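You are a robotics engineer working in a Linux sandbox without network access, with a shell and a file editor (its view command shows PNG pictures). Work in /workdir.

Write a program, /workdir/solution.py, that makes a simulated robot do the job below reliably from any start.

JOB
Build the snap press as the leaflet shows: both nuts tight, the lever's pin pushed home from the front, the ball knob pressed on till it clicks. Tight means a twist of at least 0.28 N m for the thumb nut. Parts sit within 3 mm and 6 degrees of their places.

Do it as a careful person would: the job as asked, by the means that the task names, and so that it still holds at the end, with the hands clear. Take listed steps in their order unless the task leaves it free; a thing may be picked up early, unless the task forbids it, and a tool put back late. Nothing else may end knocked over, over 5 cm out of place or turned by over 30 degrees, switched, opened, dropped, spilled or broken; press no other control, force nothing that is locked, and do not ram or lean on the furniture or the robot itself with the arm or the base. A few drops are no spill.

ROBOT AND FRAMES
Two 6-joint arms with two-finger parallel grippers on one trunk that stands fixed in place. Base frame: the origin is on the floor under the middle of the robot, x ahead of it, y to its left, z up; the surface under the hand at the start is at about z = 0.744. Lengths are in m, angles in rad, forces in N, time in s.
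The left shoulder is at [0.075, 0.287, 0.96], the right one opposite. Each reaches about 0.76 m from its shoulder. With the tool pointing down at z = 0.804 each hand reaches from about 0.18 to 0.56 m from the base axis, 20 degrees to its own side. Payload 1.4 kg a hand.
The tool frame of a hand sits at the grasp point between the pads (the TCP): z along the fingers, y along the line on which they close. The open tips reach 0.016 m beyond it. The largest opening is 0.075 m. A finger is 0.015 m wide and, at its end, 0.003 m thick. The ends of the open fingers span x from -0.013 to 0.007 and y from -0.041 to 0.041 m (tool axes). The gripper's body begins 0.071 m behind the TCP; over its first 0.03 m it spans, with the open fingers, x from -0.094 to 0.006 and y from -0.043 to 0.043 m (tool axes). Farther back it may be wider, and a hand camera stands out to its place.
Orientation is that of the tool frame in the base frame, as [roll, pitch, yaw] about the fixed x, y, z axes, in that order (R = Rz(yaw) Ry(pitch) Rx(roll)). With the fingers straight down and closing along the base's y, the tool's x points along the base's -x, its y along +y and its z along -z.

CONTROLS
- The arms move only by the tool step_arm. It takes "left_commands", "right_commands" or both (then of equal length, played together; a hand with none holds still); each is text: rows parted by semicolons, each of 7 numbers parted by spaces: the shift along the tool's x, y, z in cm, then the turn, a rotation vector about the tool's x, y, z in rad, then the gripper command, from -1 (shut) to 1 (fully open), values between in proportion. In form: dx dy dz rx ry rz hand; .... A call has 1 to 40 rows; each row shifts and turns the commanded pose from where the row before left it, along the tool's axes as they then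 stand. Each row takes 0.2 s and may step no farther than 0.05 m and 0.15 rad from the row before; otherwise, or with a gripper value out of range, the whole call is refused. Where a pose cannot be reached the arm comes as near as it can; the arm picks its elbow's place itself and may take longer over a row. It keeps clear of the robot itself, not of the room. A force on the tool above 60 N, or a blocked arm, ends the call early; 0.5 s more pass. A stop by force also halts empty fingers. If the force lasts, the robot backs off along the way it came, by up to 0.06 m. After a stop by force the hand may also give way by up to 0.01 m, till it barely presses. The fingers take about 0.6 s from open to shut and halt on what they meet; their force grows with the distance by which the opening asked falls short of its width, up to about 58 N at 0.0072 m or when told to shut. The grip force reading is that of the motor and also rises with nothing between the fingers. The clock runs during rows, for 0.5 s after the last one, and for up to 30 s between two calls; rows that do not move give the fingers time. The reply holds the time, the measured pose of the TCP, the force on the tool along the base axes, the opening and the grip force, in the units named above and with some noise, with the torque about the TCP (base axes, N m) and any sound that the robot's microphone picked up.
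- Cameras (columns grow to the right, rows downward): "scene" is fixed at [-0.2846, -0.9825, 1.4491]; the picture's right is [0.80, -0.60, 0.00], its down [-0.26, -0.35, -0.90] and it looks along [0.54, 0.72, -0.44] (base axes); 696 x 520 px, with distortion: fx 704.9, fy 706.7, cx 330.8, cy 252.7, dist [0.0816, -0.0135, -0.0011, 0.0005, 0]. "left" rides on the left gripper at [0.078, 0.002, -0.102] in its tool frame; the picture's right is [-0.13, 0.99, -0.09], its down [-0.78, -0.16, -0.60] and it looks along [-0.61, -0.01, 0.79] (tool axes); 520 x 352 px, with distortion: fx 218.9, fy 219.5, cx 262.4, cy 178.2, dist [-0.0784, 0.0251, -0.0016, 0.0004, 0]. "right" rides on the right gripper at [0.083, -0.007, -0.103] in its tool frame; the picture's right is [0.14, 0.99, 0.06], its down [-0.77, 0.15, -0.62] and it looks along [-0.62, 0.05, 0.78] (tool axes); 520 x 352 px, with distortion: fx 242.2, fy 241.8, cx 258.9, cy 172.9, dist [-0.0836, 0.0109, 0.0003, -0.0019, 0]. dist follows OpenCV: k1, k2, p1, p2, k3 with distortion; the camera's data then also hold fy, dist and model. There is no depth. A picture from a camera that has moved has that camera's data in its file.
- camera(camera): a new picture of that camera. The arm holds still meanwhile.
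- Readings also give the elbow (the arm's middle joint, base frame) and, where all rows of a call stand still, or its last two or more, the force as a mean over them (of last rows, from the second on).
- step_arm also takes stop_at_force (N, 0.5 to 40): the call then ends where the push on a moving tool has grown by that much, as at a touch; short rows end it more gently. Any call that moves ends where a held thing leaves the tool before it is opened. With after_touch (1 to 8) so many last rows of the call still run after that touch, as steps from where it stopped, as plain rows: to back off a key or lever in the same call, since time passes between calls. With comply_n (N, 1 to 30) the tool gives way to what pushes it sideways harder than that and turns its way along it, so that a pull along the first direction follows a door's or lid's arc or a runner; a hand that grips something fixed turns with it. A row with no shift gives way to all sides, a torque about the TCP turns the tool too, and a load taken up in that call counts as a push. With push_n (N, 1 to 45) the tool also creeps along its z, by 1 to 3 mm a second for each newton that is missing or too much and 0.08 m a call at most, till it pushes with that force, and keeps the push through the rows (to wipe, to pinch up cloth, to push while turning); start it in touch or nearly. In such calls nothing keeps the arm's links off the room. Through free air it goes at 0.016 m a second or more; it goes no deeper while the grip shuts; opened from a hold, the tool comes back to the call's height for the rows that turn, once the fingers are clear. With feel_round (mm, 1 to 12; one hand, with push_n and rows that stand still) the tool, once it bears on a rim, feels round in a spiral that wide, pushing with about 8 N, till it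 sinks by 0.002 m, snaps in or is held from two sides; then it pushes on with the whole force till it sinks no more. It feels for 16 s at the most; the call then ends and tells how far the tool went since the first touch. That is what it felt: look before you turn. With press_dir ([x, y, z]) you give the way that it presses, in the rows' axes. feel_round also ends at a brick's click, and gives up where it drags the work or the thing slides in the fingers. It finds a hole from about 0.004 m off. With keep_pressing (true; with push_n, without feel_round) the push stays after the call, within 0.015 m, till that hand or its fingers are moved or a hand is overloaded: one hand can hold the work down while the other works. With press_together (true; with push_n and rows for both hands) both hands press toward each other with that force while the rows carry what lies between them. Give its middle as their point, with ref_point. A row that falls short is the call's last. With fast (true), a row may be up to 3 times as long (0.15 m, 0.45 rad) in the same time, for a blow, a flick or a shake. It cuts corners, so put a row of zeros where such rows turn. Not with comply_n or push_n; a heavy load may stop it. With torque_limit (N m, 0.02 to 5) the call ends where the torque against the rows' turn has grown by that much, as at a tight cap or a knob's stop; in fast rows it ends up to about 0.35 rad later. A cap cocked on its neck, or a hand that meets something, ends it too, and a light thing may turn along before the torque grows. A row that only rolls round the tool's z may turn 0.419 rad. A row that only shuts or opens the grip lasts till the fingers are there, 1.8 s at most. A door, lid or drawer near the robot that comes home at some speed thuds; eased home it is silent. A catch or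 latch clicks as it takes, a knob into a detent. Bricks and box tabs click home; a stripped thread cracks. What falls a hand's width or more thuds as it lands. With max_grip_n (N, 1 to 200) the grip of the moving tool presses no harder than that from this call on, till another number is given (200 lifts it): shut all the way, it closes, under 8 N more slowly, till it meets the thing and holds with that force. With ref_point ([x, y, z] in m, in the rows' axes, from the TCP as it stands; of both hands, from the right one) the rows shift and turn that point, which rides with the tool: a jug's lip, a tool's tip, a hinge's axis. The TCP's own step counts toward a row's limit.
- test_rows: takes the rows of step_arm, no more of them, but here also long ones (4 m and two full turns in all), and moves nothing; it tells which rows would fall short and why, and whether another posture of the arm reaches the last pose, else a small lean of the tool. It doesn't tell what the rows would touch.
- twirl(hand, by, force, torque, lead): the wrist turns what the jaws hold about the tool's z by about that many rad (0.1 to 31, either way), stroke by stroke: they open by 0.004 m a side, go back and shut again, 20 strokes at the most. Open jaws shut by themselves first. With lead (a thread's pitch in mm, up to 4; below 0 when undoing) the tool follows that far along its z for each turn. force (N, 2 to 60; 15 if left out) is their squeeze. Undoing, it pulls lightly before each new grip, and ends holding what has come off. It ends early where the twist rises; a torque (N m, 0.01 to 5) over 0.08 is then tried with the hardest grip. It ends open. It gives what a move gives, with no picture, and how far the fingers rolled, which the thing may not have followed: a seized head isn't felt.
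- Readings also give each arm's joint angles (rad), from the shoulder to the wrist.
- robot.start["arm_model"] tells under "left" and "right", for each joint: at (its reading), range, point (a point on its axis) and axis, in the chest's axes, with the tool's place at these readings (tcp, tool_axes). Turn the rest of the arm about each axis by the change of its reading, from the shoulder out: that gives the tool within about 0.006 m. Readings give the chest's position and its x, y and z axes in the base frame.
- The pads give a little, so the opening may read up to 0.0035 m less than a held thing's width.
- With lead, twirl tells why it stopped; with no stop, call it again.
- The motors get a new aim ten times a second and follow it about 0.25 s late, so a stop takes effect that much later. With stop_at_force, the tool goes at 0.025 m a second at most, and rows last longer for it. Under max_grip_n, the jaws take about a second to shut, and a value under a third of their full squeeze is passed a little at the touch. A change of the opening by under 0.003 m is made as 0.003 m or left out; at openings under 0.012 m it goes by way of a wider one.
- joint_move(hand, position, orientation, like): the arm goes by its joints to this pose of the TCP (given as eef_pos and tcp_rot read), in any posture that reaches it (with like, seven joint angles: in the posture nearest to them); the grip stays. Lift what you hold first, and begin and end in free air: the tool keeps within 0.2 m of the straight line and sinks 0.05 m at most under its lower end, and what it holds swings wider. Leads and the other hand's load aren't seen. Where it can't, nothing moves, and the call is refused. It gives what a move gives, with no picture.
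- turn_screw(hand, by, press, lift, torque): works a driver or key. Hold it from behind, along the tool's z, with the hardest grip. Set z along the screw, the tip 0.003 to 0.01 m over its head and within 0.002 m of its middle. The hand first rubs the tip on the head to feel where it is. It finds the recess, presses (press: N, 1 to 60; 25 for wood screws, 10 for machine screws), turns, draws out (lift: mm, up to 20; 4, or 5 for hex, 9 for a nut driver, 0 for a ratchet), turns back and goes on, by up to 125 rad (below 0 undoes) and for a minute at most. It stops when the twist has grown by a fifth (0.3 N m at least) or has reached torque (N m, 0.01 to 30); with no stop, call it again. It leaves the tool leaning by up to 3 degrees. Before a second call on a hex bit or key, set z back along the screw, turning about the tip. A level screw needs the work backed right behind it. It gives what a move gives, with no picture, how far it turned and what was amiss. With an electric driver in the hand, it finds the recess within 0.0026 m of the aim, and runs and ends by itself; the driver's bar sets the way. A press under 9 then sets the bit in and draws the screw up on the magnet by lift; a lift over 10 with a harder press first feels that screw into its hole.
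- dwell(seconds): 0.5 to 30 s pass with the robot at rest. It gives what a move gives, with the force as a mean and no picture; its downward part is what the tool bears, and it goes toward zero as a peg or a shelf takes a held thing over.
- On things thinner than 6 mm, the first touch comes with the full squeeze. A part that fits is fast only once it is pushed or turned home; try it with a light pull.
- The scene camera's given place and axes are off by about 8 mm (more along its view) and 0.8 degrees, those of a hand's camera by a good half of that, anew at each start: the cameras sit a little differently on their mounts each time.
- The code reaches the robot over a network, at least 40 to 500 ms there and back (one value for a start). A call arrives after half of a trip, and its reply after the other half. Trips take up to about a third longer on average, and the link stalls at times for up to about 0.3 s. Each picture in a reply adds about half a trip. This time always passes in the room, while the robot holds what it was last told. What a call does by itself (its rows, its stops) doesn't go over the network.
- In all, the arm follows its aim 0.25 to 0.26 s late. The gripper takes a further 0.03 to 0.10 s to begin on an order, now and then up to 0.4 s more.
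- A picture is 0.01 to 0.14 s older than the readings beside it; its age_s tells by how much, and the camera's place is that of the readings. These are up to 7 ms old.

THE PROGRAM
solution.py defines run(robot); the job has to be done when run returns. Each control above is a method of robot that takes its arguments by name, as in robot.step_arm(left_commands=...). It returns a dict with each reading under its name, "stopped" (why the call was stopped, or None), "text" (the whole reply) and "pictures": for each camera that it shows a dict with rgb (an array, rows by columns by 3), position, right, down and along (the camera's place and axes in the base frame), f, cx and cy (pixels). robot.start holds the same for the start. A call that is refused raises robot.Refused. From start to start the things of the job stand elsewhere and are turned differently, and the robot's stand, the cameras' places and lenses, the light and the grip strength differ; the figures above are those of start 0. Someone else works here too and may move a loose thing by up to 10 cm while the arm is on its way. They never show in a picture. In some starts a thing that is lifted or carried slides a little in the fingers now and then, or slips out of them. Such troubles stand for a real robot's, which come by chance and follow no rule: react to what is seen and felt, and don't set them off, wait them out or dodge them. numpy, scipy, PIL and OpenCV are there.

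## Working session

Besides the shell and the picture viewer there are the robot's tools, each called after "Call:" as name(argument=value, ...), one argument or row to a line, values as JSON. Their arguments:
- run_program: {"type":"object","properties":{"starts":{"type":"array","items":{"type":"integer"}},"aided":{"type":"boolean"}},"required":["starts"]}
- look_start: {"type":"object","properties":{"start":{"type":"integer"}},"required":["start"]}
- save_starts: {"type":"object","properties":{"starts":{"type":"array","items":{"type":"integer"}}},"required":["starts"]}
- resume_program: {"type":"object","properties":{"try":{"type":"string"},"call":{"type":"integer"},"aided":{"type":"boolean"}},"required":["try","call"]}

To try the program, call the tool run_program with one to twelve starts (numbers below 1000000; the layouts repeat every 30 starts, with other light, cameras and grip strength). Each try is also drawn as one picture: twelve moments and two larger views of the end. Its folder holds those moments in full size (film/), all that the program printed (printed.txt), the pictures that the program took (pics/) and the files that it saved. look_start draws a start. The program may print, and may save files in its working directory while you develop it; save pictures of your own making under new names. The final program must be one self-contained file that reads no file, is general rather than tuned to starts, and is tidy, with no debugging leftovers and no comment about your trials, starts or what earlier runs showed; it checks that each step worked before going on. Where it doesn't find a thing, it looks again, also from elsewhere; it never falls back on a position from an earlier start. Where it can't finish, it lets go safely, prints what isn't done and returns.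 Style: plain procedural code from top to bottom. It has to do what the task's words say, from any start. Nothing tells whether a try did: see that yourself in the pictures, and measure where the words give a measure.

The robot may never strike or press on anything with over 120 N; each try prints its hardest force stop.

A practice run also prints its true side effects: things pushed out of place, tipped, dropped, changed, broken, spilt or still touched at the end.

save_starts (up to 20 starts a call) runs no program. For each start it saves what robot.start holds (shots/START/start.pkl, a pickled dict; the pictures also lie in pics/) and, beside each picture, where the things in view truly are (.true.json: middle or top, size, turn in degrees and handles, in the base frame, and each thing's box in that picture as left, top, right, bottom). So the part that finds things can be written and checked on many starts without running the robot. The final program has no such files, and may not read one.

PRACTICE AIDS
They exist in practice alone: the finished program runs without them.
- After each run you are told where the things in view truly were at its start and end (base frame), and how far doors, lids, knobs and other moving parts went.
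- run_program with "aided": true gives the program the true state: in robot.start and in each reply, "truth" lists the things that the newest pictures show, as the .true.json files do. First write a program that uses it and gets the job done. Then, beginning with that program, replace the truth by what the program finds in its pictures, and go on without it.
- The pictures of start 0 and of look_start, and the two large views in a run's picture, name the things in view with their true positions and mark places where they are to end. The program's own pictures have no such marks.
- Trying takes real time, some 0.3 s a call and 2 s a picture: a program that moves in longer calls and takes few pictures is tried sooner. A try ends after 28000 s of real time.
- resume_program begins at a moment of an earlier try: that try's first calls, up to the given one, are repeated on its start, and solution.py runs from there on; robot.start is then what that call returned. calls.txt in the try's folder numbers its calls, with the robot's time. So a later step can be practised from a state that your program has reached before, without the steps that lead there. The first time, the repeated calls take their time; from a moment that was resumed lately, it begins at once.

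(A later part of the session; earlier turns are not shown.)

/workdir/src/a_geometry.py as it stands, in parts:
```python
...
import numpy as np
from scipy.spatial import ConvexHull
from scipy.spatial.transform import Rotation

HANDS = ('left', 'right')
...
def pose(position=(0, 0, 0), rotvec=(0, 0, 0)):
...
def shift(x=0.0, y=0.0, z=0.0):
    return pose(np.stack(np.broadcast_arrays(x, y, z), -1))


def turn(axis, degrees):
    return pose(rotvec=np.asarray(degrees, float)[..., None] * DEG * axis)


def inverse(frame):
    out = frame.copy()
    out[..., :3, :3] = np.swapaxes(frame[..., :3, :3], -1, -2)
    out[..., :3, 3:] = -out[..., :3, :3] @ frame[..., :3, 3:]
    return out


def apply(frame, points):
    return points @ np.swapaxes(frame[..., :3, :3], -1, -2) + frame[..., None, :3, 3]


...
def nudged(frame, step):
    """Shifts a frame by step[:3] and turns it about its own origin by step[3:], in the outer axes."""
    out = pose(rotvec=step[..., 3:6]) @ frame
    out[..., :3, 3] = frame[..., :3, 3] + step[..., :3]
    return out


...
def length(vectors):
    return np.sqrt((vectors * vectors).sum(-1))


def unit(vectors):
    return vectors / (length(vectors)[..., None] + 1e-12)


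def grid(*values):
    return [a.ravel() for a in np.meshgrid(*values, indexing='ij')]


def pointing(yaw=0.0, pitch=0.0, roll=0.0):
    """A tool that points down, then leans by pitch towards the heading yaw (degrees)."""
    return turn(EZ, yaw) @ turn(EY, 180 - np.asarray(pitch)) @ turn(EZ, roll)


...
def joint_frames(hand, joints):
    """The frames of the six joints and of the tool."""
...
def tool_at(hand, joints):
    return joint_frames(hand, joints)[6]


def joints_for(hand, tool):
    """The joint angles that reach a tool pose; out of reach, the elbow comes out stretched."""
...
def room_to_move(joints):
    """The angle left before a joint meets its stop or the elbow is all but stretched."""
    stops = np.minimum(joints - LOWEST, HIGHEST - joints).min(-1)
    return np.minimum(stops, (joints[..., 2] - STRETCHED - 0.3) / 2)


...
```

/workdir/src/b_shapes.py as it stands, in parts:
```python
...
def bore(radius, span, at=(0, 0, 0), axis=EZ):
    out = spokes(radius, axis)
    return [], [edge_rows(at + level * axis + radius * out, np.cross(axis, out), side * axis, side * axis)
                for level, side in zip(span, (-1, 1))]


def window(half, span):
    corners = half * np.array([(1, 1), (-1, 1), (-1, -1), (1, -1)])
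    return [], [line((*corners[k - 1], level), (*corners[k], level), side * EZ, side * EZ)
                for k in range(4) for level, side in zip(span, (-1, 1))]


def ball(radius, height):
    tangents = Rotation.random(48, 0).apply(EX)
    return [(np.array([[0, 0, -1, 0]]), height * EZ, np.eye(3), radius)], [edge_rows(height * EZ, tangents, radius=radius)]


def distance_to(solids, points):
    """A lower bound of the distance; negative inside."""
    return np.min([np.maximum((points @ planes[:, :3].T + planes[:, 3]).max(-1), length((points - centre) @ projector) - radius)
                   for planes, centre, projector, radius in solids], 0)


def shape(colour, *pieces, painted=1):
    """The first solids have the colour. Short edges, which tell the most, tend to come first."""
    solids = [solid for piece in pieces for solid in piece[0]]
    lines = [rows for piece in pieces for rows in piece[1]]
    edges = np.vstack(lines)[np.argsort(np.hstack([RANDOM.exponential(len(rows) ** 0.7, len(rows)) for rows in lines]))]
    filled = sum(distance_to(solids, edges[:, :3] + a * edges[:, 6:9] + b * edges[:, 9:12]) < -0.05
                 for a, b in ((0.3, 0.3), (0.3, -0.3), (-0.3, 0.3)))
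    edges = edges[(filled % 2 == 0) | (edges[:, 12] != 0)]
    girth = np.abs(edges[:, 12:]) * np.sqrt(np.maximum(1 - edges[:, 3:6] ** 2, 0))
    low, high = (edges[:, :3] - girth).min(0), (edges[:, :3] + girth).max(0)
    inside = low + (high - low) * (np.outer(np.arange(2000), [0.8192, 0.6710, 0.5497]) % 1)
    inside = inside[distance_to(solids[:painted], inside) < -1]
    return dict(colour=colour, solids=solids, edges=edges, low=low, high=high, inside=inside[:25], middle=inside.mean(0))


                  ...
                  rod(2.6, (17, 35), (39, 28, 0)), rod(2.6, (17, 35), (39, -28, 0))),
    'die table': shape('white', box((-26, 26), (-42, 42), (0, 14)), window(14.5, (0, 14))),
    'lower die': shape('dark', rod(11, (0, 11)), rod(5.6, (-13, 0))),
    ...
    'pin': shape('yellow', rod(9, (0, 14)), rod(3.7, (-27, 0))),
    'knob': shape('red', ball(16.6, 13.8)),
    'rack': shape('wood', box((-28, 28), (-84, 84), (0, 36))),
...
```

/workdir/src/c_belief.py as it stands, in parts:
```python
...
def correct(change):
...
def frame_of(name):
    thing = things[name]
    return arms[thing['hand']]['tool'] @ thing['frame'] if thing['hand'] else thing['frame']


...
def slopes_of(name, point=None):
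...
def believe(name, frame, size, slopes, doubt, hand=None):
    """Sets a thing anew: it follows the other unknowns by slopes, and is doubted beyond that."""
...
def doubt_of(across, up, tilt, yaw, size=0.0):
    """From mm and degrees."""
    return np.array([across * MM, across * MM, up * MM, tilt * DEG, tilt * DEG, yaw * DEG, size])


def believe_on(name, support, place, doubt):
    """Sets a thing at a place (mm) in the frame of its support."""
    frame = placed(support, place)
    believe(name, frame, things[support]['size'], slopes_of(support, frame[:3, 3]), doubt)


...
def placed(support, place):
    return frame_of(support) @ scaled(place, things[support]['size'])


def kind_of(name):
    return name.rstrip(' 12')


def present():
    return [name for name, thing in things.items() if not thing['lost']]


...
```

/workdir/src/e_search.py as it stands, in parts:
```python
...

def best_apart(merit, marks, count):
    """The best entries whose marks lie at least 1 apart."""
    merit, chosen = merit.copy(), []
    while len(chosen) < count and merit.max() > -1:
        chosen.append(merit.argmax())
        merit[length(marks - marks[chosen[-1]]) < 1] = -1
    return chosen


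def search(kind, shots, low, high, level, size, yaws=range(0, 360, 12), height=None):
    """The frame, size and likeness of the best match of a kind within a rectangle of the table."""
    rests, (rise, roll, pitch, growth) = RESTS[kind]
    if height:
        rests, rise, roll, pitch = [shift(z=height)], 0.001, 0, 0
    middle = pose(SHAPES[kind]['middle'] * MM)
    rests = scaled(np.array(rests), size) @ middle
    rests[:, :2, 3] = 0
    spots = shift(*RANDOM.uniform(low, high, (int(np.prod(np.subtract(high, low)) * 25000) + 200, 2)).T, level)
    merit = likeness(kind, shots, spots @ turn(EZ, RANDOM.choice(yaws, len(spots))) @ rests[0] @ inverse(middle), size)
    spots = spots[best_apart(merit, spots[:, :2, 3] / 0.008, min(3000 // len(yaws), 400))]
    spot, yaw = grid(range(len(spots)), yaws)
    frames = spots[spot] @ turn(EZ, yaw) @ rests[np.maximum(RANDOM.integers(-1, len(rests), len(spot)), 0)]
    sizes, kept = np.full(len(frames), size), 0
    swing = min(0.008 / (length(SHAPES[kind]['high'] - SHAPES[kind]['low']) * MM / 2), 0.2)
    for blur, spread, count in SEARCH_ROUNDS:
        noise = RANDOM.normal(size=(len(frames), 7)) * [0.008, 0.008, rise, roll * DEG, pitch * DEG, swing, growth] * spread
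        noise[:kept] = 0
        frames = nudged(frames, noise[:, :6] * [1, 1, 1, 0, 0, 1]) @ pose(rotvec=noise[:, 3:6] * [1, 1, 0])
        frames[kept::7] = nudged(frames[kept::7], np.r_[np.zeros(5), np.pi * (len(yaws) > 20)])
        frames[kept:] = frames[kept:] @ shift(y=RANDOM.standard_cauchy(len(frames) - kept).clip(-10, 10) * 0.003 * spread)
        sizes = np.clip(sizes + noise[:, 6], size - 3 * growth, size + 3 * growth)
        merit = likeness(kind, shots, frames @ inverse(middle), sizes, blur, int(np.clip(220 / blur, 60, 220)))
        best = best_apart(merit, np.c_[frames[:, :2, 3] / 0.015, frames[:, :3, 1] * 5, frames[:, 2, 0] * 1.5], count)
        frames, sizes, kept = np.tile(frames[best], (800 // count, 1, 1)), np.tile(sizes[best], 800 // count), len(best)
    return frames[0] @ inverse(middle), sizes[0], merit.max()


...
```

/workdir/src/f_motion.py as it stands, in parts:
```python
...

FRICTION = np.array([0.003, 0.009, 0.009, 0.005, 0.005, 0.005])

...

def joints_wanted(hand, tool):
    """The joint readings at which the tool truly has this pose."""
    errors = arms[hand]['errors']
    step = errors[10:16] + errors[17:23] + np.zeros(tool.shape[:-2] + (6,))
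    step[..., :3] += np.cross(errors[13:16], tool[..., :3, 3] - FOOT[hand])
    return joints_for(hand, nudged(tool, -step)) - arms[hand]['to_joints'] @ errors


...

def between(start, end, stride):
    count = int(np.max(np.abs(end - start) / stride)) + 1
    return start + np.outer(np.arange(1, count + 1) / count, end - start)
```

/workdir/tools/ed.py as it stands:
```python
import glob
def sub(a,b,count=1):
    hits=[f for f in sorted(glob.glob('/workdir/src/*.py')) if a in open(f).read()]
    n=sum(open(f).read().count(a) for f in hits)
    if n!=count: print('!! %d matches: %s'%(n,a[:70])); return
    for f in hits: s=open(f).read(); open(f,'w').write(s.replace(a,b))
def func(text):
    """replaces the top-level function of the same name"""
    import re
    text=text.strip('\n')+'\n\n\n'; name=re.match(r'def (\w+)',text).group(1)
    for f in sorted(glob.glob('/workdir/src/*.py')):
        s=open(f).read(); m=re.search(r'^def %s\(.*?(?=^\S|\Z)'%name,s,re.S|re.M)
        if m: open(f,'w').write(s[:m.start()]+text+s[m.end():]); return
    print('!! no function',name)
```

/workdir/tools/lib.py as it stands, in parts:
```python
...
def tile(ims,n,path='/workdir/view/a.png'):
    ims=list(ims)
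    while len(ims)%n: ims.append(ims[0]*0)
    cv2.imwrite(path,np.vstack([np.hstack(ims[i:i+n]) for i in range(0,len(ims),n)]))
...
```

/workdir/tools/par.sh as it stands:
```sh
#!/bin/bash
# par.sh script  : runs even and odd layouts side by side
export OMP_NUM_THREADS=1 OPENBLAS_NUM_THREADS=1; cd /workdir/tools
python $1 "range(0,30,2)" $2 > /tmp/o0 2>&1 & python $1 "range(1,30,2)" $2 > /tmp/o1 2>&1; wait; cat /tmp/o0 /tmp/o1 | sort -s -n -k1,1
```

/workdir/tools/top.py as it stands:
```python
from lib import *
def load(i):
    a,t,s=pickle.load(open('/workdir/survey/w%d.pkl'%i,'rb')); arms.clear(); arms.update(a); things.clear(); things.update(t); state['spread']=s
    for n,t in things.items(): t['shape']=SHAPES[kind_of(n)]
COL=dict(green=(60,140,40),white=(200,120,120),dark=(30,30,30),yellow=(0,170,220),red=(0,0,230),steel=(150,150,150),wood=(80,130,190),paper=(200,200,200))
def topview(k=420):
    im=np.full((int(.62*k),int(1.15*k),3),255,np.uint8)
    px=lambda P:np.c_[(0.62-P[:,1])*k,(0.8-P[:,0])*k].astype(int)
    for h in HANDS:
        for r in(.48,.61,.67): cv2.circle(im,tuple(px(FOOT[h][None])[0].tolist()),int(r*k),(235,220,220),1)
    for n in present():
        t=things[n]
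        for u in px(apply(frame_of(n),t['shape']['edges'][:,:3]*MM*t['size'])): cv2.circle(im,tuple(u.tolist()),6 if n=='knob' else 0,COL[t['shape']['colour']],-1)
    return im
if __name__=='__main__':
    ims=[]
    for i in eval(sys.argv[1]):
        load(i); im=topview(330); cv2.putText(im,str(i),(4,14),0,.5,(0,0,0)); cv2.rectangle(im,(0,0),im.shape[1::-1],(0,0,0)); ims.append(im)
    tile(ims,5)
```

View /workdir/view/a.png

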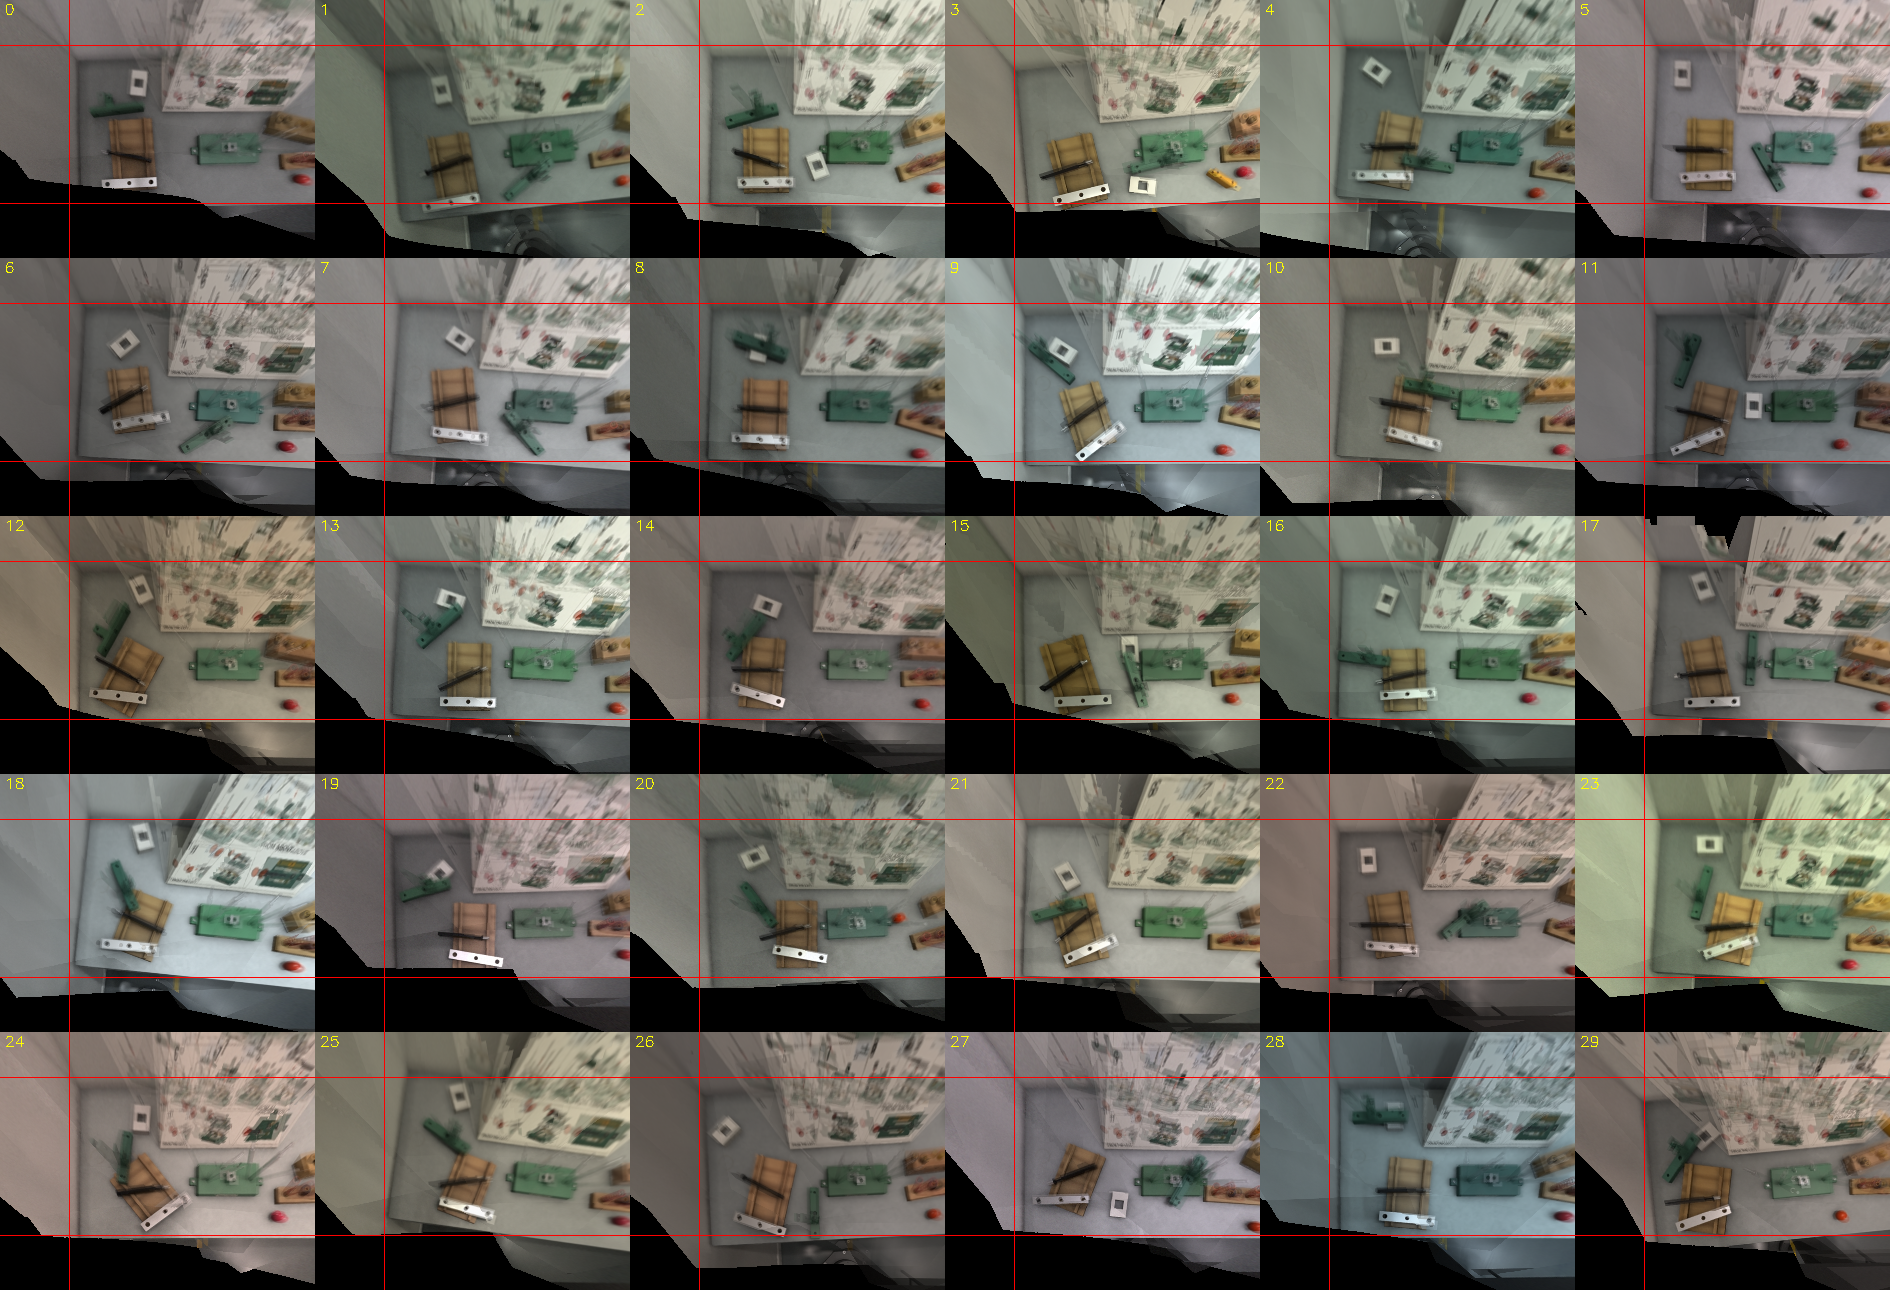

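```bash
cd /workdir
cat > src/g_clear.py <<'E'
# ---------------------------------------------------------------- keeping clear
# The arm is a set of beads (x, y, z, radius), each in the frame of its link.


def beads(radius, xs, ys, zs):
    return np.transpose(grid(xs, ys, zs, radius)) * MM


FINGER_BEADS = np.vstack([beads(radius, np.linspace(far, near, count), 0.85 * radius, z) for z, far, near, radius, count in (
    (14, -4, 4, 2, 3), (10, -8, 4.5, 2.3, 3), (5, -12, 4, 2.8, 4), (-1, -16, 3.5, 3.3, 4), (-8, -21, 3, 4, 4),
    (-17, -26, 2, 5.5, 4), (-29, -32, 1, 8, 3), (-45, -40, -1, 12, 3), (-64, -82, -3, 13, 4))])
PALM_BEADS = np.vstack([beads(24, (-76, -44, -12), (-27, 0, 27), -84), beads(34, -44, 0, (-120, -150, -180))])
WRIST_BEADS = np.vstack([beads(44, 0, 0, 0), beads(36, (30, 74), 0, 40), beads(36, 74, 0, 64)])
FOREARM_BEADS = np.vstack([beads(55, 0, 0, 0), beads(40, np.linspace(40, 200, 5), 0, 60)])
TRUNK = [solid for piece in (box((-200, 125), (-460, 460), (835, 895)), *[rod(58, (-70, 60), at / MM) for at in FOOT.values()])
         for solid in piece[0]]
TABLE_FRONT, WALL_BEHIND, WALL_LEFT = -0.19, 0.3, 0.495
FAR = 0.04


def gripper_beads(hand, opening):
    """Centres in the tool's frame for each opening, and radii."""
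    camera = apply(arms[hand]['mount'], -0.012 * EZ[None])[0]
    stalk = np.c_[np.linspace((-0.01, 0, -0.125), camera, 5), (0.012, 0.012, 0.012, 0.012, 0.021)]
    every = np.vstack([FINGER_BEADS, FINGER_BEADS * (1, -1, 1, 1), PALM_BEADS, stalk])
    side = np.repeat((0.5, -0.5, 0), (len(FINGER_BEADS), len(FINGER_BEADS), len(PALM_BEADS) + len(stalk)))
    return every[:, :3] + np.outer(opening, side)[..., None] * EY, every[:, 3]


def thing_beads(name, frames):
    rim = things[name]['shape']['rim'] * things[name]['size'] * MM
    return apply(frames, rim[:, :3]), rim[:, 3]


def held_by(hand):
    return [name for name, thing in things.items() if thing['hand'] == hand]


def arm_beads(hand, joints, opening, without=()):
    frames = joint_frames(hand, joints + arms[hand]['to_joints'] @ arms[hand]['errors'])
    forearm, wrist, tool = [nudged(frames[k], foot_error(hand, frames[k])) for k in (2, 3, 6)]
    centres, radii = gripper_beads(hand, opening)
    groups = [(apply(tool, centres), radii), (apply(wrist, WRIST_BEADS[:, :3]), WRIST_BEADS[:, 3]),
              (apply(forearm, FOREARM_BEADS[:, :3]), FOREARM_BEADS[:, 3])]
    groups += [thing_beads(name, tool @ things[name]['frame']) for name in held_by(hand) if name not in without]
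    return np.concatenate([group[0] for group in groups], 1), np.hstack([group[1] for group in groups])


def gaps_to_room(centres, radii, without=()):
    """How far beads are from the table, the walls, the trunk and the things."""
    points, radii = centres.reshape(-1, 3), np.broadcast_to(radii, centres.shape[:-1]).ravel()
    x, y, z = apply(inverse(frame_of('base')), points).T
    gaps = np.minimum(z, np.minimum(WALL_BEHIND - x, WALL_LEFT - y))
    x, y, z = points.T.copy()
    near = x < 0.18 + radii
    gaps[near] = np.minimum(gaps[near], distance_to(TRUNK, points[near] / MM) * MM)
    for name in present():
        if name not in without and not things[name]['hand']:
            form, frame, size = things[name]['shape'], frame_of(name), things[name]['size'] * MM
            corners = apply(frame, np.transpose(grid(*zip(form['low'], form['high']))) * size)
            low, high = corners.min(0) - FAR, corners.max(0) + FAR
            near = (y + radii > low[1]) & (y - radii < high[1]) & (x + radii > low[0]) & (x - radii < high[0]) & (z - radii < high[2])
            if near.any():
                gaps[near] = np.minimum(gaps[near], distance_to(form['solids'], apply(inverse(frame), points[near]) / size) * size)
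    return np.minimum(gaps - radii, FAR).reshape(centres.shape[:-1])


def gaps_of(hand, joints, opening, without=(), beside=None):
    """The gap and the radius of each bead in each posture; beside are the other arm's postures."""
    centres, radii = arm_beads(hand, joints, opening, without)
    gaps, other = gaps_to_room(centres, radii, without), arms[OTHER[hand]]
    others, sizes = arm_beads(OTHER[hand], other['joints'][None] if beside is None else beside, other['width'], without)
    others, sizes = others.reshape(-1, 3), np.tile(sizes, len(others))
    near = ((centres > others.min(0) - 0.1) & (centres < others.max(0) + 0.1)).all(-1)
    apart = np.ones(gaps.shape)
    apart[near] = np.hstack([(cdist(part, others) - sizes).min(1) for part in np.array_split(centres[near], near.sum() // 5000 + 1)])
    return np.minimum(gaps, apart - radii), radii


def within_reach(joints):
    joints = np.clip(joints, LOWEST + 0.05, HIGHEST - 0.05)
    bend = np.maximum(STRETCHED + 0.4 - joints[..., 2:3], 0)
    return joints + bend * (0, -0.5, 1, -0.5, 0, 0)


def between(start, end, stride):
    count = int(np.max(np.abs(end - start) / stride)) + 1
    return start + np.outer(np.arange(1, count + 1) / count, end - start)


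def through(stops, stride):
    return np.vstack([between(a, b, stride) for a, b in zip(stops, stops[1:])])


def free_way(hand, goal):
    """Postures between which the joints can move straight, from the present one to the goal; or None."""
    arm = arms[hand]
    ends = np.array([arm['joints'], goal])
    tools, opening = tool_at(hand, ends), max(arm['width'], arm['opening'])
    needed = np.minimum(gaps_of(hand, ends, opening)[0].min(1), 0.012) - 0.001
    best, lowest = None, np.inf
    for attempt in range(400):
        if attempt >= 30 and best is not None:
            break
        daring = min(attempt / 60, 1)
        lifts = np.c_[RANDOM.normal(size=(2, 2)) * 0.06 * daring, RANDOM.uniform(0, 0.16, 2) * (attempt > 0)]
        stops = within_reach(joints_for(hand, pose(lifts) @ tools) + RANDOM.normal(size=(2, 6)) * (0, 0, 0, 0.3, 0.3, 0.3) * daring)
        stops = np.vstack([ends[0], stops, ends[1]]) if attempt else ends
        path = through(stops, STRIDE / 4)
        gaps = gaps_of(hand, path, opening)[0].min(1)
        from_ends = (np.abs(path[:, None] - ends) / STRIDE).max(2)
        cost = len(path) + 12 * ((1 - gaps / FAR) ** 2).sum()
        if cost < lowest and (gaps > np.minimum((needed + 0.004 * from_ends).min(1), 0.011)).all():
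            best, lowest = stops, cost
    return best


E
cat > src/h_grasps.py <<'E'
# ---------------------------------------------------------------- grasps

PAD = 0.01
ROUND = turn(EZ, np.arange(0, 360, 15))
TWO_WAYS = turn(EZ, [0, 180])
# For each kind: the turns that leave it as it is, and its pinches as (point in mm, closing axis, width, cost).
PINCHES = {
    'die table': (TWO_WAYS, [((0, y, 10), EX, 52, abs(y) / 60) for y in (0, 14, -14, 28, -28)]
                  + [((0, 28.2, 10.5), EY, 27.5, 0.6)]),
    'lower die': (ROUND, [((0, 0, 9.5), EX, 22, 0), ((0, 0, 5), EX, 22, 0.5)]),
    'fence': (TWO_WAYS, [((0, y, 23), EX, 16, abs(y) / 60) for y in (0, 16, -16, 32, -32)]
              + [((0, y, 13.5), EZ, 27, 0.5) for y in (0, 25)]),
    'spring': (ROUND, [((0, 0, 36), EX, 20.4, 0), ((0, 0, 43), EX, 20.4, 0.3)]),
    'guide bar': (TWO_WAYS, [((0, y, z), EX, 30, abs(y) / 60 + z / 30) for y in (0, 20, -20, 40, -40) for z in (4, 10)]),
    'ram': (ROUND, [((0, 0, 42), EX, 12, 0), ((0, 0, 54), EX, 12, 0.3)]),
    'head': (pose()[None], [((0, y, z), EX, 30, abs(y + 5) / 60 + z / 60) for y in (-45, -25, -5, 15, 35) for z in (4, 10)]
             + [((0, -25, 46), EX, 24, 0.2), ((0, -25, 51), EY, 24, 0.2)] + [((0, y, 7), EZ, 14, 0.6) for y in (10, 30)]),
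    'nut': (ROUND, [((0, 0, 10), EX, 26.4, 0)]),
    'lever': (turn(EY, [0, 180]), [((0, y, 0), axis, width, abs(y - 62) / 80) for y in (45, 62, 80, 98) for axis, width in ((EX, 10), (EZ, 18))]),
    'pin': (ROUND, [((0, 0, 9.5), EX, 18, 0)]),
    'knob': (ROUND, [((0, 0, 11.5), EX, 33.2, 0)]),
}
# For each part, in the leaflet's order: what it sits on, its place there, and the heights over
# that place (mm) at which it has to find an opening on its way down.
SEATS = {
    'die table': ('base', shift(z=17), (14,)),
    'lower die': ('base', shift(z=31), (13,)),
    'fence': ('base', shift(39, 0, 17), (18,)),
    'spring 1': ('base', shift(0, 70, 17), (110, 85)),
    'spring 2': ('base', shift(0, -70, 17), (110, 85)),
    'guide bar': ('base', shift(z=67), (60, 35)),
    'ram': ('guide bar', shift(z=12), (26,)),
    'head': ('base', shift(z=102), (39, 25)),
    'nut 1': ('base', shift(0, 70, 116), (11,)),
    'nut 2': ('base', shift(0, -70, 116), (11,)),
    'lever': ('head', pose(PIVOT), (20,)),
    'pin': ('head', pose(PIVOT) @ shift(x=-12) @ turn(EY, -90), (27, 20, 9.5)),
    'knob': ('lever', shift(y=138) @ turn(EX, -90), (20,)),
}
ON_PEGS = {'lower die': 13, 'ram': 26, 'pin': 27, 'spring': 6, 'nut': 6}
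JAW_PLAY = 0.005


def grasps_of(name, hand):
    """Tool poses in the thing's frame, with their widths and costs."""
    thing = things[name]
    symmetries, pinches = PINCHES[kind_of(name)]
    which, flip, tilt = grid(range(len(pinches)), (0,) if symmetries is ROUND else (0, 180), np.arange(0, 360, 7.5))
    points, axes, widths, costs = [np.array(column, float)[which] for column in zip(*pinches)]
    widths *= thing['size'] * MM
    tools = pose(points * thing['size'] * MM, np.cross(EY, axes) * np.pi / 2) @ turn(EZ, flip) @ turn(EY, tilt) @ shift(z=-PAD)
    centres, radii = gripper_beads(hand, widths + 2 * JAW_PLAY)
    gaps = distance_to(thing['shape']['solids'], apply(tools, centres) / (thing['size'] * MM)) * thing['size'] * MM - radii
    free = gaps.min(1) > 0.001
    return tools[free], widths[free], costs[free]


def backed_off(tools, distance):
    return pose(distance * unit(0.5 * EZ - tools[..., :3, 2])) @ tools


def cost_of(name, hand, tools, openings, lifts):
    """How hard it is to reach tool poses with open fingers, and to raise the thing by lifts from there."""
    ease = np.minimum((0.3 - tools[:, 2, 2]) * 5, 1)
    stages = [tools, backed_off(tools, 0.035), pose(lifts) @ tools]
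    possible = np.flatnonzero(ease > 0)
    for stage in stages:
        ease[possible] = np.minimum(ease[possible], room_to_move(joints_wanted(hand, stage[possible])) / 0.15)
        possible = np.flatnonzero(ease > 0)
    for stage in stages:
        for part in np.array_split(possible, len(possible) // 1500 + 1) if len(possible) else ():
            gaps, radii = gaps_of(hand, joints_wanted(hand, stage[part]), openings[part], [name])
            ease[part] = np.minimum(ease[part], (gaps / np.minimum(radii, 0.015)).min(1))
        possible = np.flatnonzero(ease > 0)
    return np.where(ease > 0, 0.5 / np.maximum(ease, 0.01) - 0.5 + 0.6 * (1 + tools[:, 2, 2]), np.inf)


def costs_at(name, hand, frames, rise, grasps, widths):
    """The cost of each grasp with the thing at each frame, and the tool poses that go with it."""
    tools = (frames[:, None] @ PINCHES[kind_of(name)][0])[:, None] @ grasps[:, None]
    openings = np.broadcast_to(widths[:, None] + 2 * JAW_PLAY, tools.shape[:3])
    costs = cost_of(name, hand, tools.reshape(-1, 4, 4), openings.ravel(), rise).reshape(tools.shape[:3])
    costs += 0.1 * (tools[..., :2, 0] * unit(tools[..., :2, 3] - FOOT[hand][:2])).sum(-1) + 0.1
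    return costs.min(2), np.take_along_axis(tools, costs.argmin(2)[..., None, None, None], 2)[:, :, 0]


def seat_of(name):
    return placed(*SEATS[name][:2])


def costs_at_seat(name, hand, grasps, widths):
    seat = seat_of(name)
    costs, tools = costs_at(name, hand, seat[None], seat[:3, 2] * (SEATS[name][2][0] + 10) * MM, grasps, widths)
    return costs[0], tools[0]


def lift_for(name):
    return EZ * (ON_PEGS.get(kind_of(name), 0) + 15) * MM


def resting_places(name):
    """Frames in which the thing could be set down on a free part of the table."""
    kind, thing = kind_of(name), things[name]
    count = len(PINCHES[kind][0])
    x, y = grid(np.arange(-0.14, 0.15, 0.02), np.arange(-0.46, 0.45, 0.02))
    x, y = x + RANDOM.uniform(-0.01, 0.01, len(x)), y + RANDOM.uniform(-0.01, 0.01, len(x))
    up = frame_of(name)[2, :3]
    stances = [pose()] + [turn(EY, -90 * np.sign(up[0]))] * bool(abs(up[0]) > 0.8 and count < 3)
    places = []
    for stance, yaw in itertools.product(stances, np.arange(0, 360 / (1 if kind == 'lever' else count), 30)):
        rest = turn(EZ, yaw) @ stance @ pose(-thing['shape']['middle'] * MM)
        centres, radii = thing_beads(name, rest)
        frames = frame_of('base') @ shift(x, y, -centres[:, 2].min()) @ rest
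        centres, radii = thing_beads(name, frames)
        room = np.minimum(gaps_to_room(centres, radii, [name], floor=False), apply(inverse(frame_of('base')), centres)[..., 0] - TABLE_FRONT).min(1)
        reach = np.sort([length(frames[:, :2, 3] - at[:2]) for at in FOOT.values()], 0)
        merit = np.where(room > 0.012, 8 * room - np.abs(reach[0] - 0.38) - 0.5 * np.abs(reach[1] - 0.38), -1)
        places += list(frames[best_apart(merit, np.c_[x, y] / 0.06, 8 if count > 2 else 3)])
    return np.array(places).reshape(-1, 4, 4)


def onward_costs(name, regrasp):
    """For each hand its grasps, their widths and what it costs to reach the seat with them; also
    resting places and what it costs to reach the seat from these."""
    options, places = {}, resting_places(name) if regrasp else np.zeros((0, 4, 4))
    for hand in HANDS:
        grasps, widths, costs = grasps_of(name, hand)
        if set(held_by(hand)) <= {name}:
            options[hand] = dict(grasps=grasps, widths=widths, own=costs, onward=2 * (costs + costs_at_seat(name, hand, grasps, widths)[0]))
    from_place = np.full(len(places), np.inf)
    if len(places):
        at_place = {hand: costs_at(name, hand, places, 0.02 * EZ, option['grasps'], option['widths'])[0] for hand, option in options.items()}
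        for _ in range(3):
            from_place = 2 + np.min([(at_place[hand] + option['onward']).min(1) for hand, option in options.items()], 0)
            for hand, option in options.items():
                option['onward'] = np.minimum(option['onward'], option['own'] + (at_place[hand] + from_place[:, None]).min(0))
    return options, places, from_place


def choose_grasp(name):
    """The cost, hand, grasp and width that best begin the thing's way to its seat."""
    frame = frame_of(name)
    for regrasp in (False, True):
        choices = []
        for hand, option in onward_costs(name, regrasp)[0].items():
            costs, tools = costs_at(name, hand, frame[None], lift_for(name), option['grasps'], option['widths'])
            best = (costs[0] + option['onward']).argmin()
            choices.append((costs[0, best] + option['onward'][best], hand, inverse(frame) @ tools[0, best], option['widths'][best], regrasp))
        if min(choices)[0] < 3:
            break
    return min(choices)


E
cd tools; cat > /tmp/e.py <<'E'
from ed import *
sub("from scipy.spatial import ConvexHull\n","from scipy.spatial import ConvexHull\nfrom scipy.spatial.distance import cdist\n")
sub('''def between(start, end, stride):
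    count = int(np.max(np.abs(end - start) / stride)) + 1
    return start + np.outer(np.arange(1, count + 1) / count, end - start)


def through''','''def between(start, end, stride):
    count = int(np.max(np.abs(end - start) / stride)) + 1
    return start + np.outer(np.arange(1, count + 1) / count, end - start)


def through''')
s=open('/workdir/src/f_motion.py').read(); s=s[:s.index('def between')]; open('/workdir/src/f_motion.py','w').write(s)
func('''
def joints_wanted(hand, tool):
    """The joint readings at which the tool truly has this pose."""
    return joints_for(hand, nudged(tool, -foot_error(hand, tool))) - arms[hand]['to_joints'] @ arms[hand]['errors']
''')
sub("def joints_wanted(",'''def foot_error(hand, frames):
    errors = arms[hand]['errors']
    step = errors[10:16] + errors[17:23] + np.zeros(frames.shape[:-2] + (6,))
    step[..., :3] += np.cross(errors[13:16], frames[..., :3, 3] - FOOT[hand])
    return step


def joints_wanted(''')
sub("FRICTION = np","STRIDE = np.array([0.08, 0.08, 0.08, 0.13, 0.13, 0.14])\nFRICTION = np")
sub('''    return dict(colour=colour, solids=solids, edges=edges, low=low, high=high, inside=inside[:25], middle=inside.mean(0))''',
'''    rim = np.c_[edges[:, :3], np.abs(edges[:, 12])]
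    rim = rim[best_apart(length(rim - rim.mean(0)) + rim[:, 3], rim / (4 + length(high - low) / 15), 60)]
    return dict(colour=colour, solids=solids, edges=edges, low=low, high=high, rim=rim, inside=inside[:25], middle=inside.mean(0))''')
s=open('/workdir/src/e_search.py').read(); a=s.index('def best_apart'); b=s.index('def search'); t=s[a:b]; open('/workdir/src/e_search.py','w').write(s[:a]+s[b:])
sub("def pointing(",t+"def pointing(")
sub("def gaps_to_room(centres, radii, without=()):","def gaps_to_room(centres, radii, without=(), floor=True):")
sub("gaps = np.minimum(z, np.minimum(WALL","gaps = np.minimum(z if floor else 1, np.minimum(WALL")
sub("""shape('white', box((-26, 26), (-42, 42), (0, 14)), window(14.5, (0, 14))),""","""shape('white', *[(box(xs, ys, (0, 14))[0], []) for side in (-1, 1) for xs, ys in (
                           ((-26, 26), (14.5 * side, 42 * side)), ((14.5 * side, 26 * side), (-42, 42)))],
                       ([], box((-26, 26), (-42, 42), (0, 14))[1]), window(14.5, (0, 14)), painted=4),""")
sub("shape('red', ball(16.6, 13.8))","shape('red', ball(16.6, 13.8), bore(9.2, (0,)), bore(5.4, (0,)))")
E
PYTHONPATH=. python /tmp/e.py
cat > p1.py <<'E'
from top import *
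PARK={'left':shift(0.3,0.28,1.03)@pointing(),'right':shift(0.3,-0.34,1.03)@pointing()}
def put(h,q): arms[h]['joints']=q; correct(np.zeros(len(state['spread'])))
for i in eval(sys.argv[1]):
    load(i); t0=time.time(); out=[]
    for h in HANDS: put(h,joints_for(h,PARK[h])); arms[h]['opening']=0
    for n in SEATS:
        things['head']['lost']=list(SEATS).index(n)<7
        c,h,G,w,re=choose_grasp(n)
        T=frame_of(n)@G
        out.append('%s:%s%.0f%s%.1f'%(n[:2],h[0].upper(),np.arccos(-T[2,2])/DEG,'*' if re else '/',c))
        if n=='lever':
            T=costs_at_seat(n,h,G[None],np.array([w]))[1][0]; put(h,joints_wanted(h,T)); arms[h]['width']=w
            believe(n,seat_of(n),things[n]['size'],slopes_of('base'),doubt_of(0,0,0,0),h)
        else: things[n]['frame']=seat_of(n)
        if n=='pin':
            h=things['lever']['hand']; believe_on('lever',*SEATS['lever'][:2],doubt_of(0,0,0,0)); put(h,joints_for(h,PARK[h]))
    print(i,'%.0fs'%(time.time()-t0),' '.join(out),flush=True)
E
OMP_NUM_THREADS=1 python p1.py "[2,5]"
```

```text
2 3s di:L0*4.7 lo:L179*inf fe:R15*5.9 sp:L30/0.7 sp:R22/0.5 gu:L26/1.4 ra:R31/0.3 he:L37/0.9 nu:L37/0.4 nu:R30/0.3 le:L24/0.6 pi:R178*inf kn:L37/0.8
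5 2s di:L45*5.7 lo:R29/0.6 fe:R37/2.8 sp:L52/0.8 sp:R23/0.4 gu:L23/0.6 ra:R31/0.3 he:L23/0.6 nu:R37/0.5 nu:R22/0.2 le:L18/0.4 pi:R15/1.2 kn:L22/1.9
```

```bash
cd /workdir/tools; ./par.sh p1.py
```

```text
0 4s di:L15*5.6 lo:R8/0.3 fe:R23/1.1 sp:R23/0.5 sp:R23/0.4 gu:L10/0.8 ra:R7/0.0 he:L1*5.8 nu:R15/0.1 nu:R15/0.2 le:L6/0.2 pi:R5/1.4 kn:L23/1.5
1 3s di:L37*5.0 lo:R36/0.6 fe:L178*inf sp:R52/0.8 sp:L22/0.5 gu:L8/0.5 ra:R46/0.6 he:L14/0.3 nu:L29/0.3 nu:R29/0.4 le:L4/0.2 pi:R15/1.3 kn:L45/0.8
2 3s di:L0*4.7 lo:L179*inf fe:R15*5.9 sp:L30/0.7 sp:R22/0.5 gu:L26/1.4 ra:R31/0.3 he:L37/0.9 nu:L37/0.4 nu:R30/0.3 le:L24/0.6 pi:R178*inf kn:L37/0.8
3 2s di:L22/2.1 lo:R22/0.4 fe:L15/1.6 sp:L52/0.8 sp:R23/0.5 gu:L0/0.4 ra:R31/0.3 he:L37/0.9 nu:L29/0.3 nu:R22/0.2 le:L1/0.2 pi:R15/1.2 kn:L37/0.9
4 3s di:L180*inf lo:R15/1.0 fe:R30/2.2 sp:R52/0.8 sp:R23/0.4 gu:L38/2.1 ra:R23/0.2 he:L7*2.9 nu:R30/0.3 nu:R15/0.2 le:L21/0.8 pi:R6/1.7 kn:L37/0.8
5 2s di:L45*5.7 lo:R29/0.6 fe:R37/2.8 sp:L52/0.8 sp:R23/0.4 gu:L23/0.6 ra:R31/0.3 he:L23/0.6 nu:R37/0.5 nu:R22/0.2 le:L18/0.4 pi:R15/1.2 kn:L22/1.9
6 2s di:L22*4.8 lo:R8/0.3 fe:R23/0.9 sp:R36/0.7 sp:R22/0.4 gu:L0/0.5 ra:R16/0.1 he:L15/0.3 nu:R30/0.3 nu:R14/0.1 le:L8/0.3 pi:R7/1.2 kn:L38/0.8
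7 3s di:L37*7.4 lo:R23/0.4 fe:R53*8.7 sp:R30/0.6 sp:R22/0.4 gu:L15/0.5 ra:R23/0.2 he:L29/0.5 nu:R30/0.3 nu:R15/0.2 le:L15/0.2 pi:R9/1.2 kn:L45/0.9
8 2s di:L31*7.0 lo:R22/0.2 fe:R22/1.0 sp:L52/0.8 sp:R23/0.4 gu:L30/1.2 ra:R16/0.1 he:L37/0.9 nu:R22/0.2 nu:R15/0.2 le:L30/0.4 pi:R13/1.2 kn:L45/0.9
9 3s di:L37*5.3 lo:R21/0.2 fe:L179*inf sp:L52/0.8 sp:R21/0.5 gu:L22/0.5 ra:R31/0.3 he:L30/0.8 nu:R36/0.4 nu:R22/0.2 le:L22/0.3 pi:R31/1.1 kn:L45/0.8
10 4s di:L179*inf lo:R21/0.6 fe:R38*4.8 sp:R52/0.8 sp:R22/0.5 gu:L38/1.9 ra:R31/0.3 he:L14*3.3 nu:R37/0.5 nu:R22/0.2 le:L23/0.6 pi:R16/1.2 kn:L37/0.8
11 2s di:L15/2.8 lo:R5*3.6 fe:R22/1.1 sp:L53/0.8 sp:R22/0.4 gu:L23/0.8 ra:R16/0.1 he:L30/0.8 nu:R30/0.3 nu:R15/0.2 le:L15/0.6 pi:R179*inf kn:L45/0.8
12 4s di:L179*inf lo:L21/0.2 fe:R37/2.7 sp:L52/0.8 sp:R22/0.5 gu:L8/0.4 ra:R30/0.3 he:L15*6.1 nu:L21/0.2 nu:R22/0.2 le:L3/0.1 pi:R8/1.2 kn:L37/0.9
13 3s di:L31*6.0 lo:R29/0.4 fe:L178*inf sp:L52/0.8 sp:R21/0.4 gu:L1/0.5 ra:R31/0.3 he:L5/0.7 nu:L37/0.4 nu:R22/0.2 le:L9/0.3 pi:R15/1.2 kn:L37/0.8
14 3s di:L15*4.2 lo:L21/0.3 fe:L179*inf sp:L23/0.4 sp:R22/0.4 gu:L1/0.4 ra:R23/0.2 he:L13/0.7 nu:L22/0.2 nu:R15/0.1 le:L2/0.2 pi:R7/1.2 kn:L38/0.8
15 3s di:L22*6.2 lo:R29/0.5 fe:R37*3.3 sp:L30/0.6 sp:L22/0.5 gu:L8/0.5 ra:R38/0.4 he:L10/0.5 nu:L21/0.2 nu:R29/0.3 le:L4/0.2 pi:R15/1.2 kn:L45/0.8
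16 2s di:L30*5.5 lo:R21/0.3 fe:R24/1.2 sp:R30/0.6 sp:R22/0.4 gu:L15/0.5 ra:R16/0.1 he:L31/0.7 nu:R30/0.3 nu:R15/0.2 le:L16/0.2 pi:R22/1.2 kn:L37/1.0
17 2s di:L180*inf lo:R21/0.3 fe:R38/2.3 sp:R52/0.8 sp:R23/0.5 gu:L16/0.5 ra:R23/0.2 he:L22/0.7 nu:L29/0.3 nu:R15/0.1 le:L14/0.3 pi:R15/1.2 kn:L45/0.8
18 5s di:L45*6.7 lo:R7/0.1 fe:R44*3.9 sp:R23/0.4 sp:R22/0.3 gu:L31/1.1 ra:R1/0.0 he:L11*2.7 nu:R15/0.1 nu:R7/0.2 le:R38/0.5 pi:L179*inf kn:L45/0.8
19 2s di:L23*3.1 lo:R2/0.3 fe:R8/2.5 sp:L22/0.4 sp:R23/0.3 gu:L1/0.4 ra:R8/0.0 he:L4/0.3 nu:R22/0.2 nu:R15/0.1 le:L3/0.2 pi:R5/1.7 kn:L45/0.8
20 3s di:L22*6.5 lo:L21/0.5 fe:R38/2.7 sp:L22/0.5 sp:L23/0.4 gu:L1/0.4 ra:R31/0.3 he:L4/0.5 nu:L14/0.1 nu:R22/0.2 le:L6/0.4 pi:R7/1.2 kn:L0*2.8
21 4s di:L23/2.9 lo:R4/0.3 fe:R23/1.4 sp:R23/0.5 sp:R22/0.4 gu:L7/0.4 ra:R16/0.1 he:L78*inf nu:R22/0.2 nu:R14/0.2 le:L8/0.1 pi:R16/1.2 kn:L180*inf
22 3s di:L15*7.6 lo:R9/0.2 fe:R0*4.1 sp:R22/0.4 sp:R23/0.4 gu:L8/0.4 ra:R1/0.0 he:L45/2.3 nu:R15/0.1 nu:R15/0.2 le:L10/0.2 pi:R8/1.5 kn:L38/0.9
23 3s di:L179*inf lo:R1/2.4 fe:R20/1.1 sp:R52/0.8 sp:R23/0.4 gu:L30/1.3 ra:R23/0.2 he:L15*2.9 nu:R30/0.3 nu:R15/0.2 le:L16/0.4 pi:R9/1.4 kn:L45/0.8
24 4s di:L38*5.6 lo:R29/0.5 fe:R30*3.6 sp:R53/0.8 sp:R22/0.5 gu:L22/0.5 ra:R32/0.3 he:L11*3.0 nu:R37/0.4 nu:R23/0.2 le:L26/0.4 pi:R6/1.3 kn:L37/0.8
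25 5s di:L179*inf lo:R9/0.3 fe:R2*3.1 sp:R22/0.5 sp:R21/0.3 gu:R30/1.0 ra:R9/0.0 he:L37/0.9 nu:R15/0.1 nu:R15/0.2 le:L92*inf pi:R15/1.1 kn:L45/0.9
26 3s di:L30*6.1 lo:L20/0.5 fe:R37*3.7 sp:L22/0.4 sp:L30/0.6 gu:L1/0.4 ra:R38/0.4 he:L8/0.5 nu:L21/0.2 nu:R29/0.3 le:L1/0.3 pi:R15/1.2 kn:R0*3.0
27 3s di:L22/2.2 lo:R23/0.3 fe:R23/1.6 sp:L22/0.5 sp:L23/0.4 gu:L3/0.4 ra:R23/0.2 he:L180*inf nu:L7/0.0 nu:R15/0.1 le:L2/0.2 pi:R7/1.2 kn:L38/0.8
28 3s di:L23*5.5 lo:R2/0.3 fe:R31/1.8 sp:R23/0.5 sp:R22/0.3 gu:L21/0.6 ra:R8/0.0 he:L31*3.0 nu:R16/0.1 nu:R7/0.2 le:L15/0.3 pi:R22/1.1 kn:L45/0.9
29 5s di:L44*5.6 lo:L9/0.1 fe:R37*3.1 sp:L22/0.4 sp:L23/0.3 gu:L1/0.4 ra:L31/0.3 he:L6/0.3 nu:L6/0.0 nu:R15/0.1 le:L89*inf pi:R14/1.1 kn:L45/0.8
```

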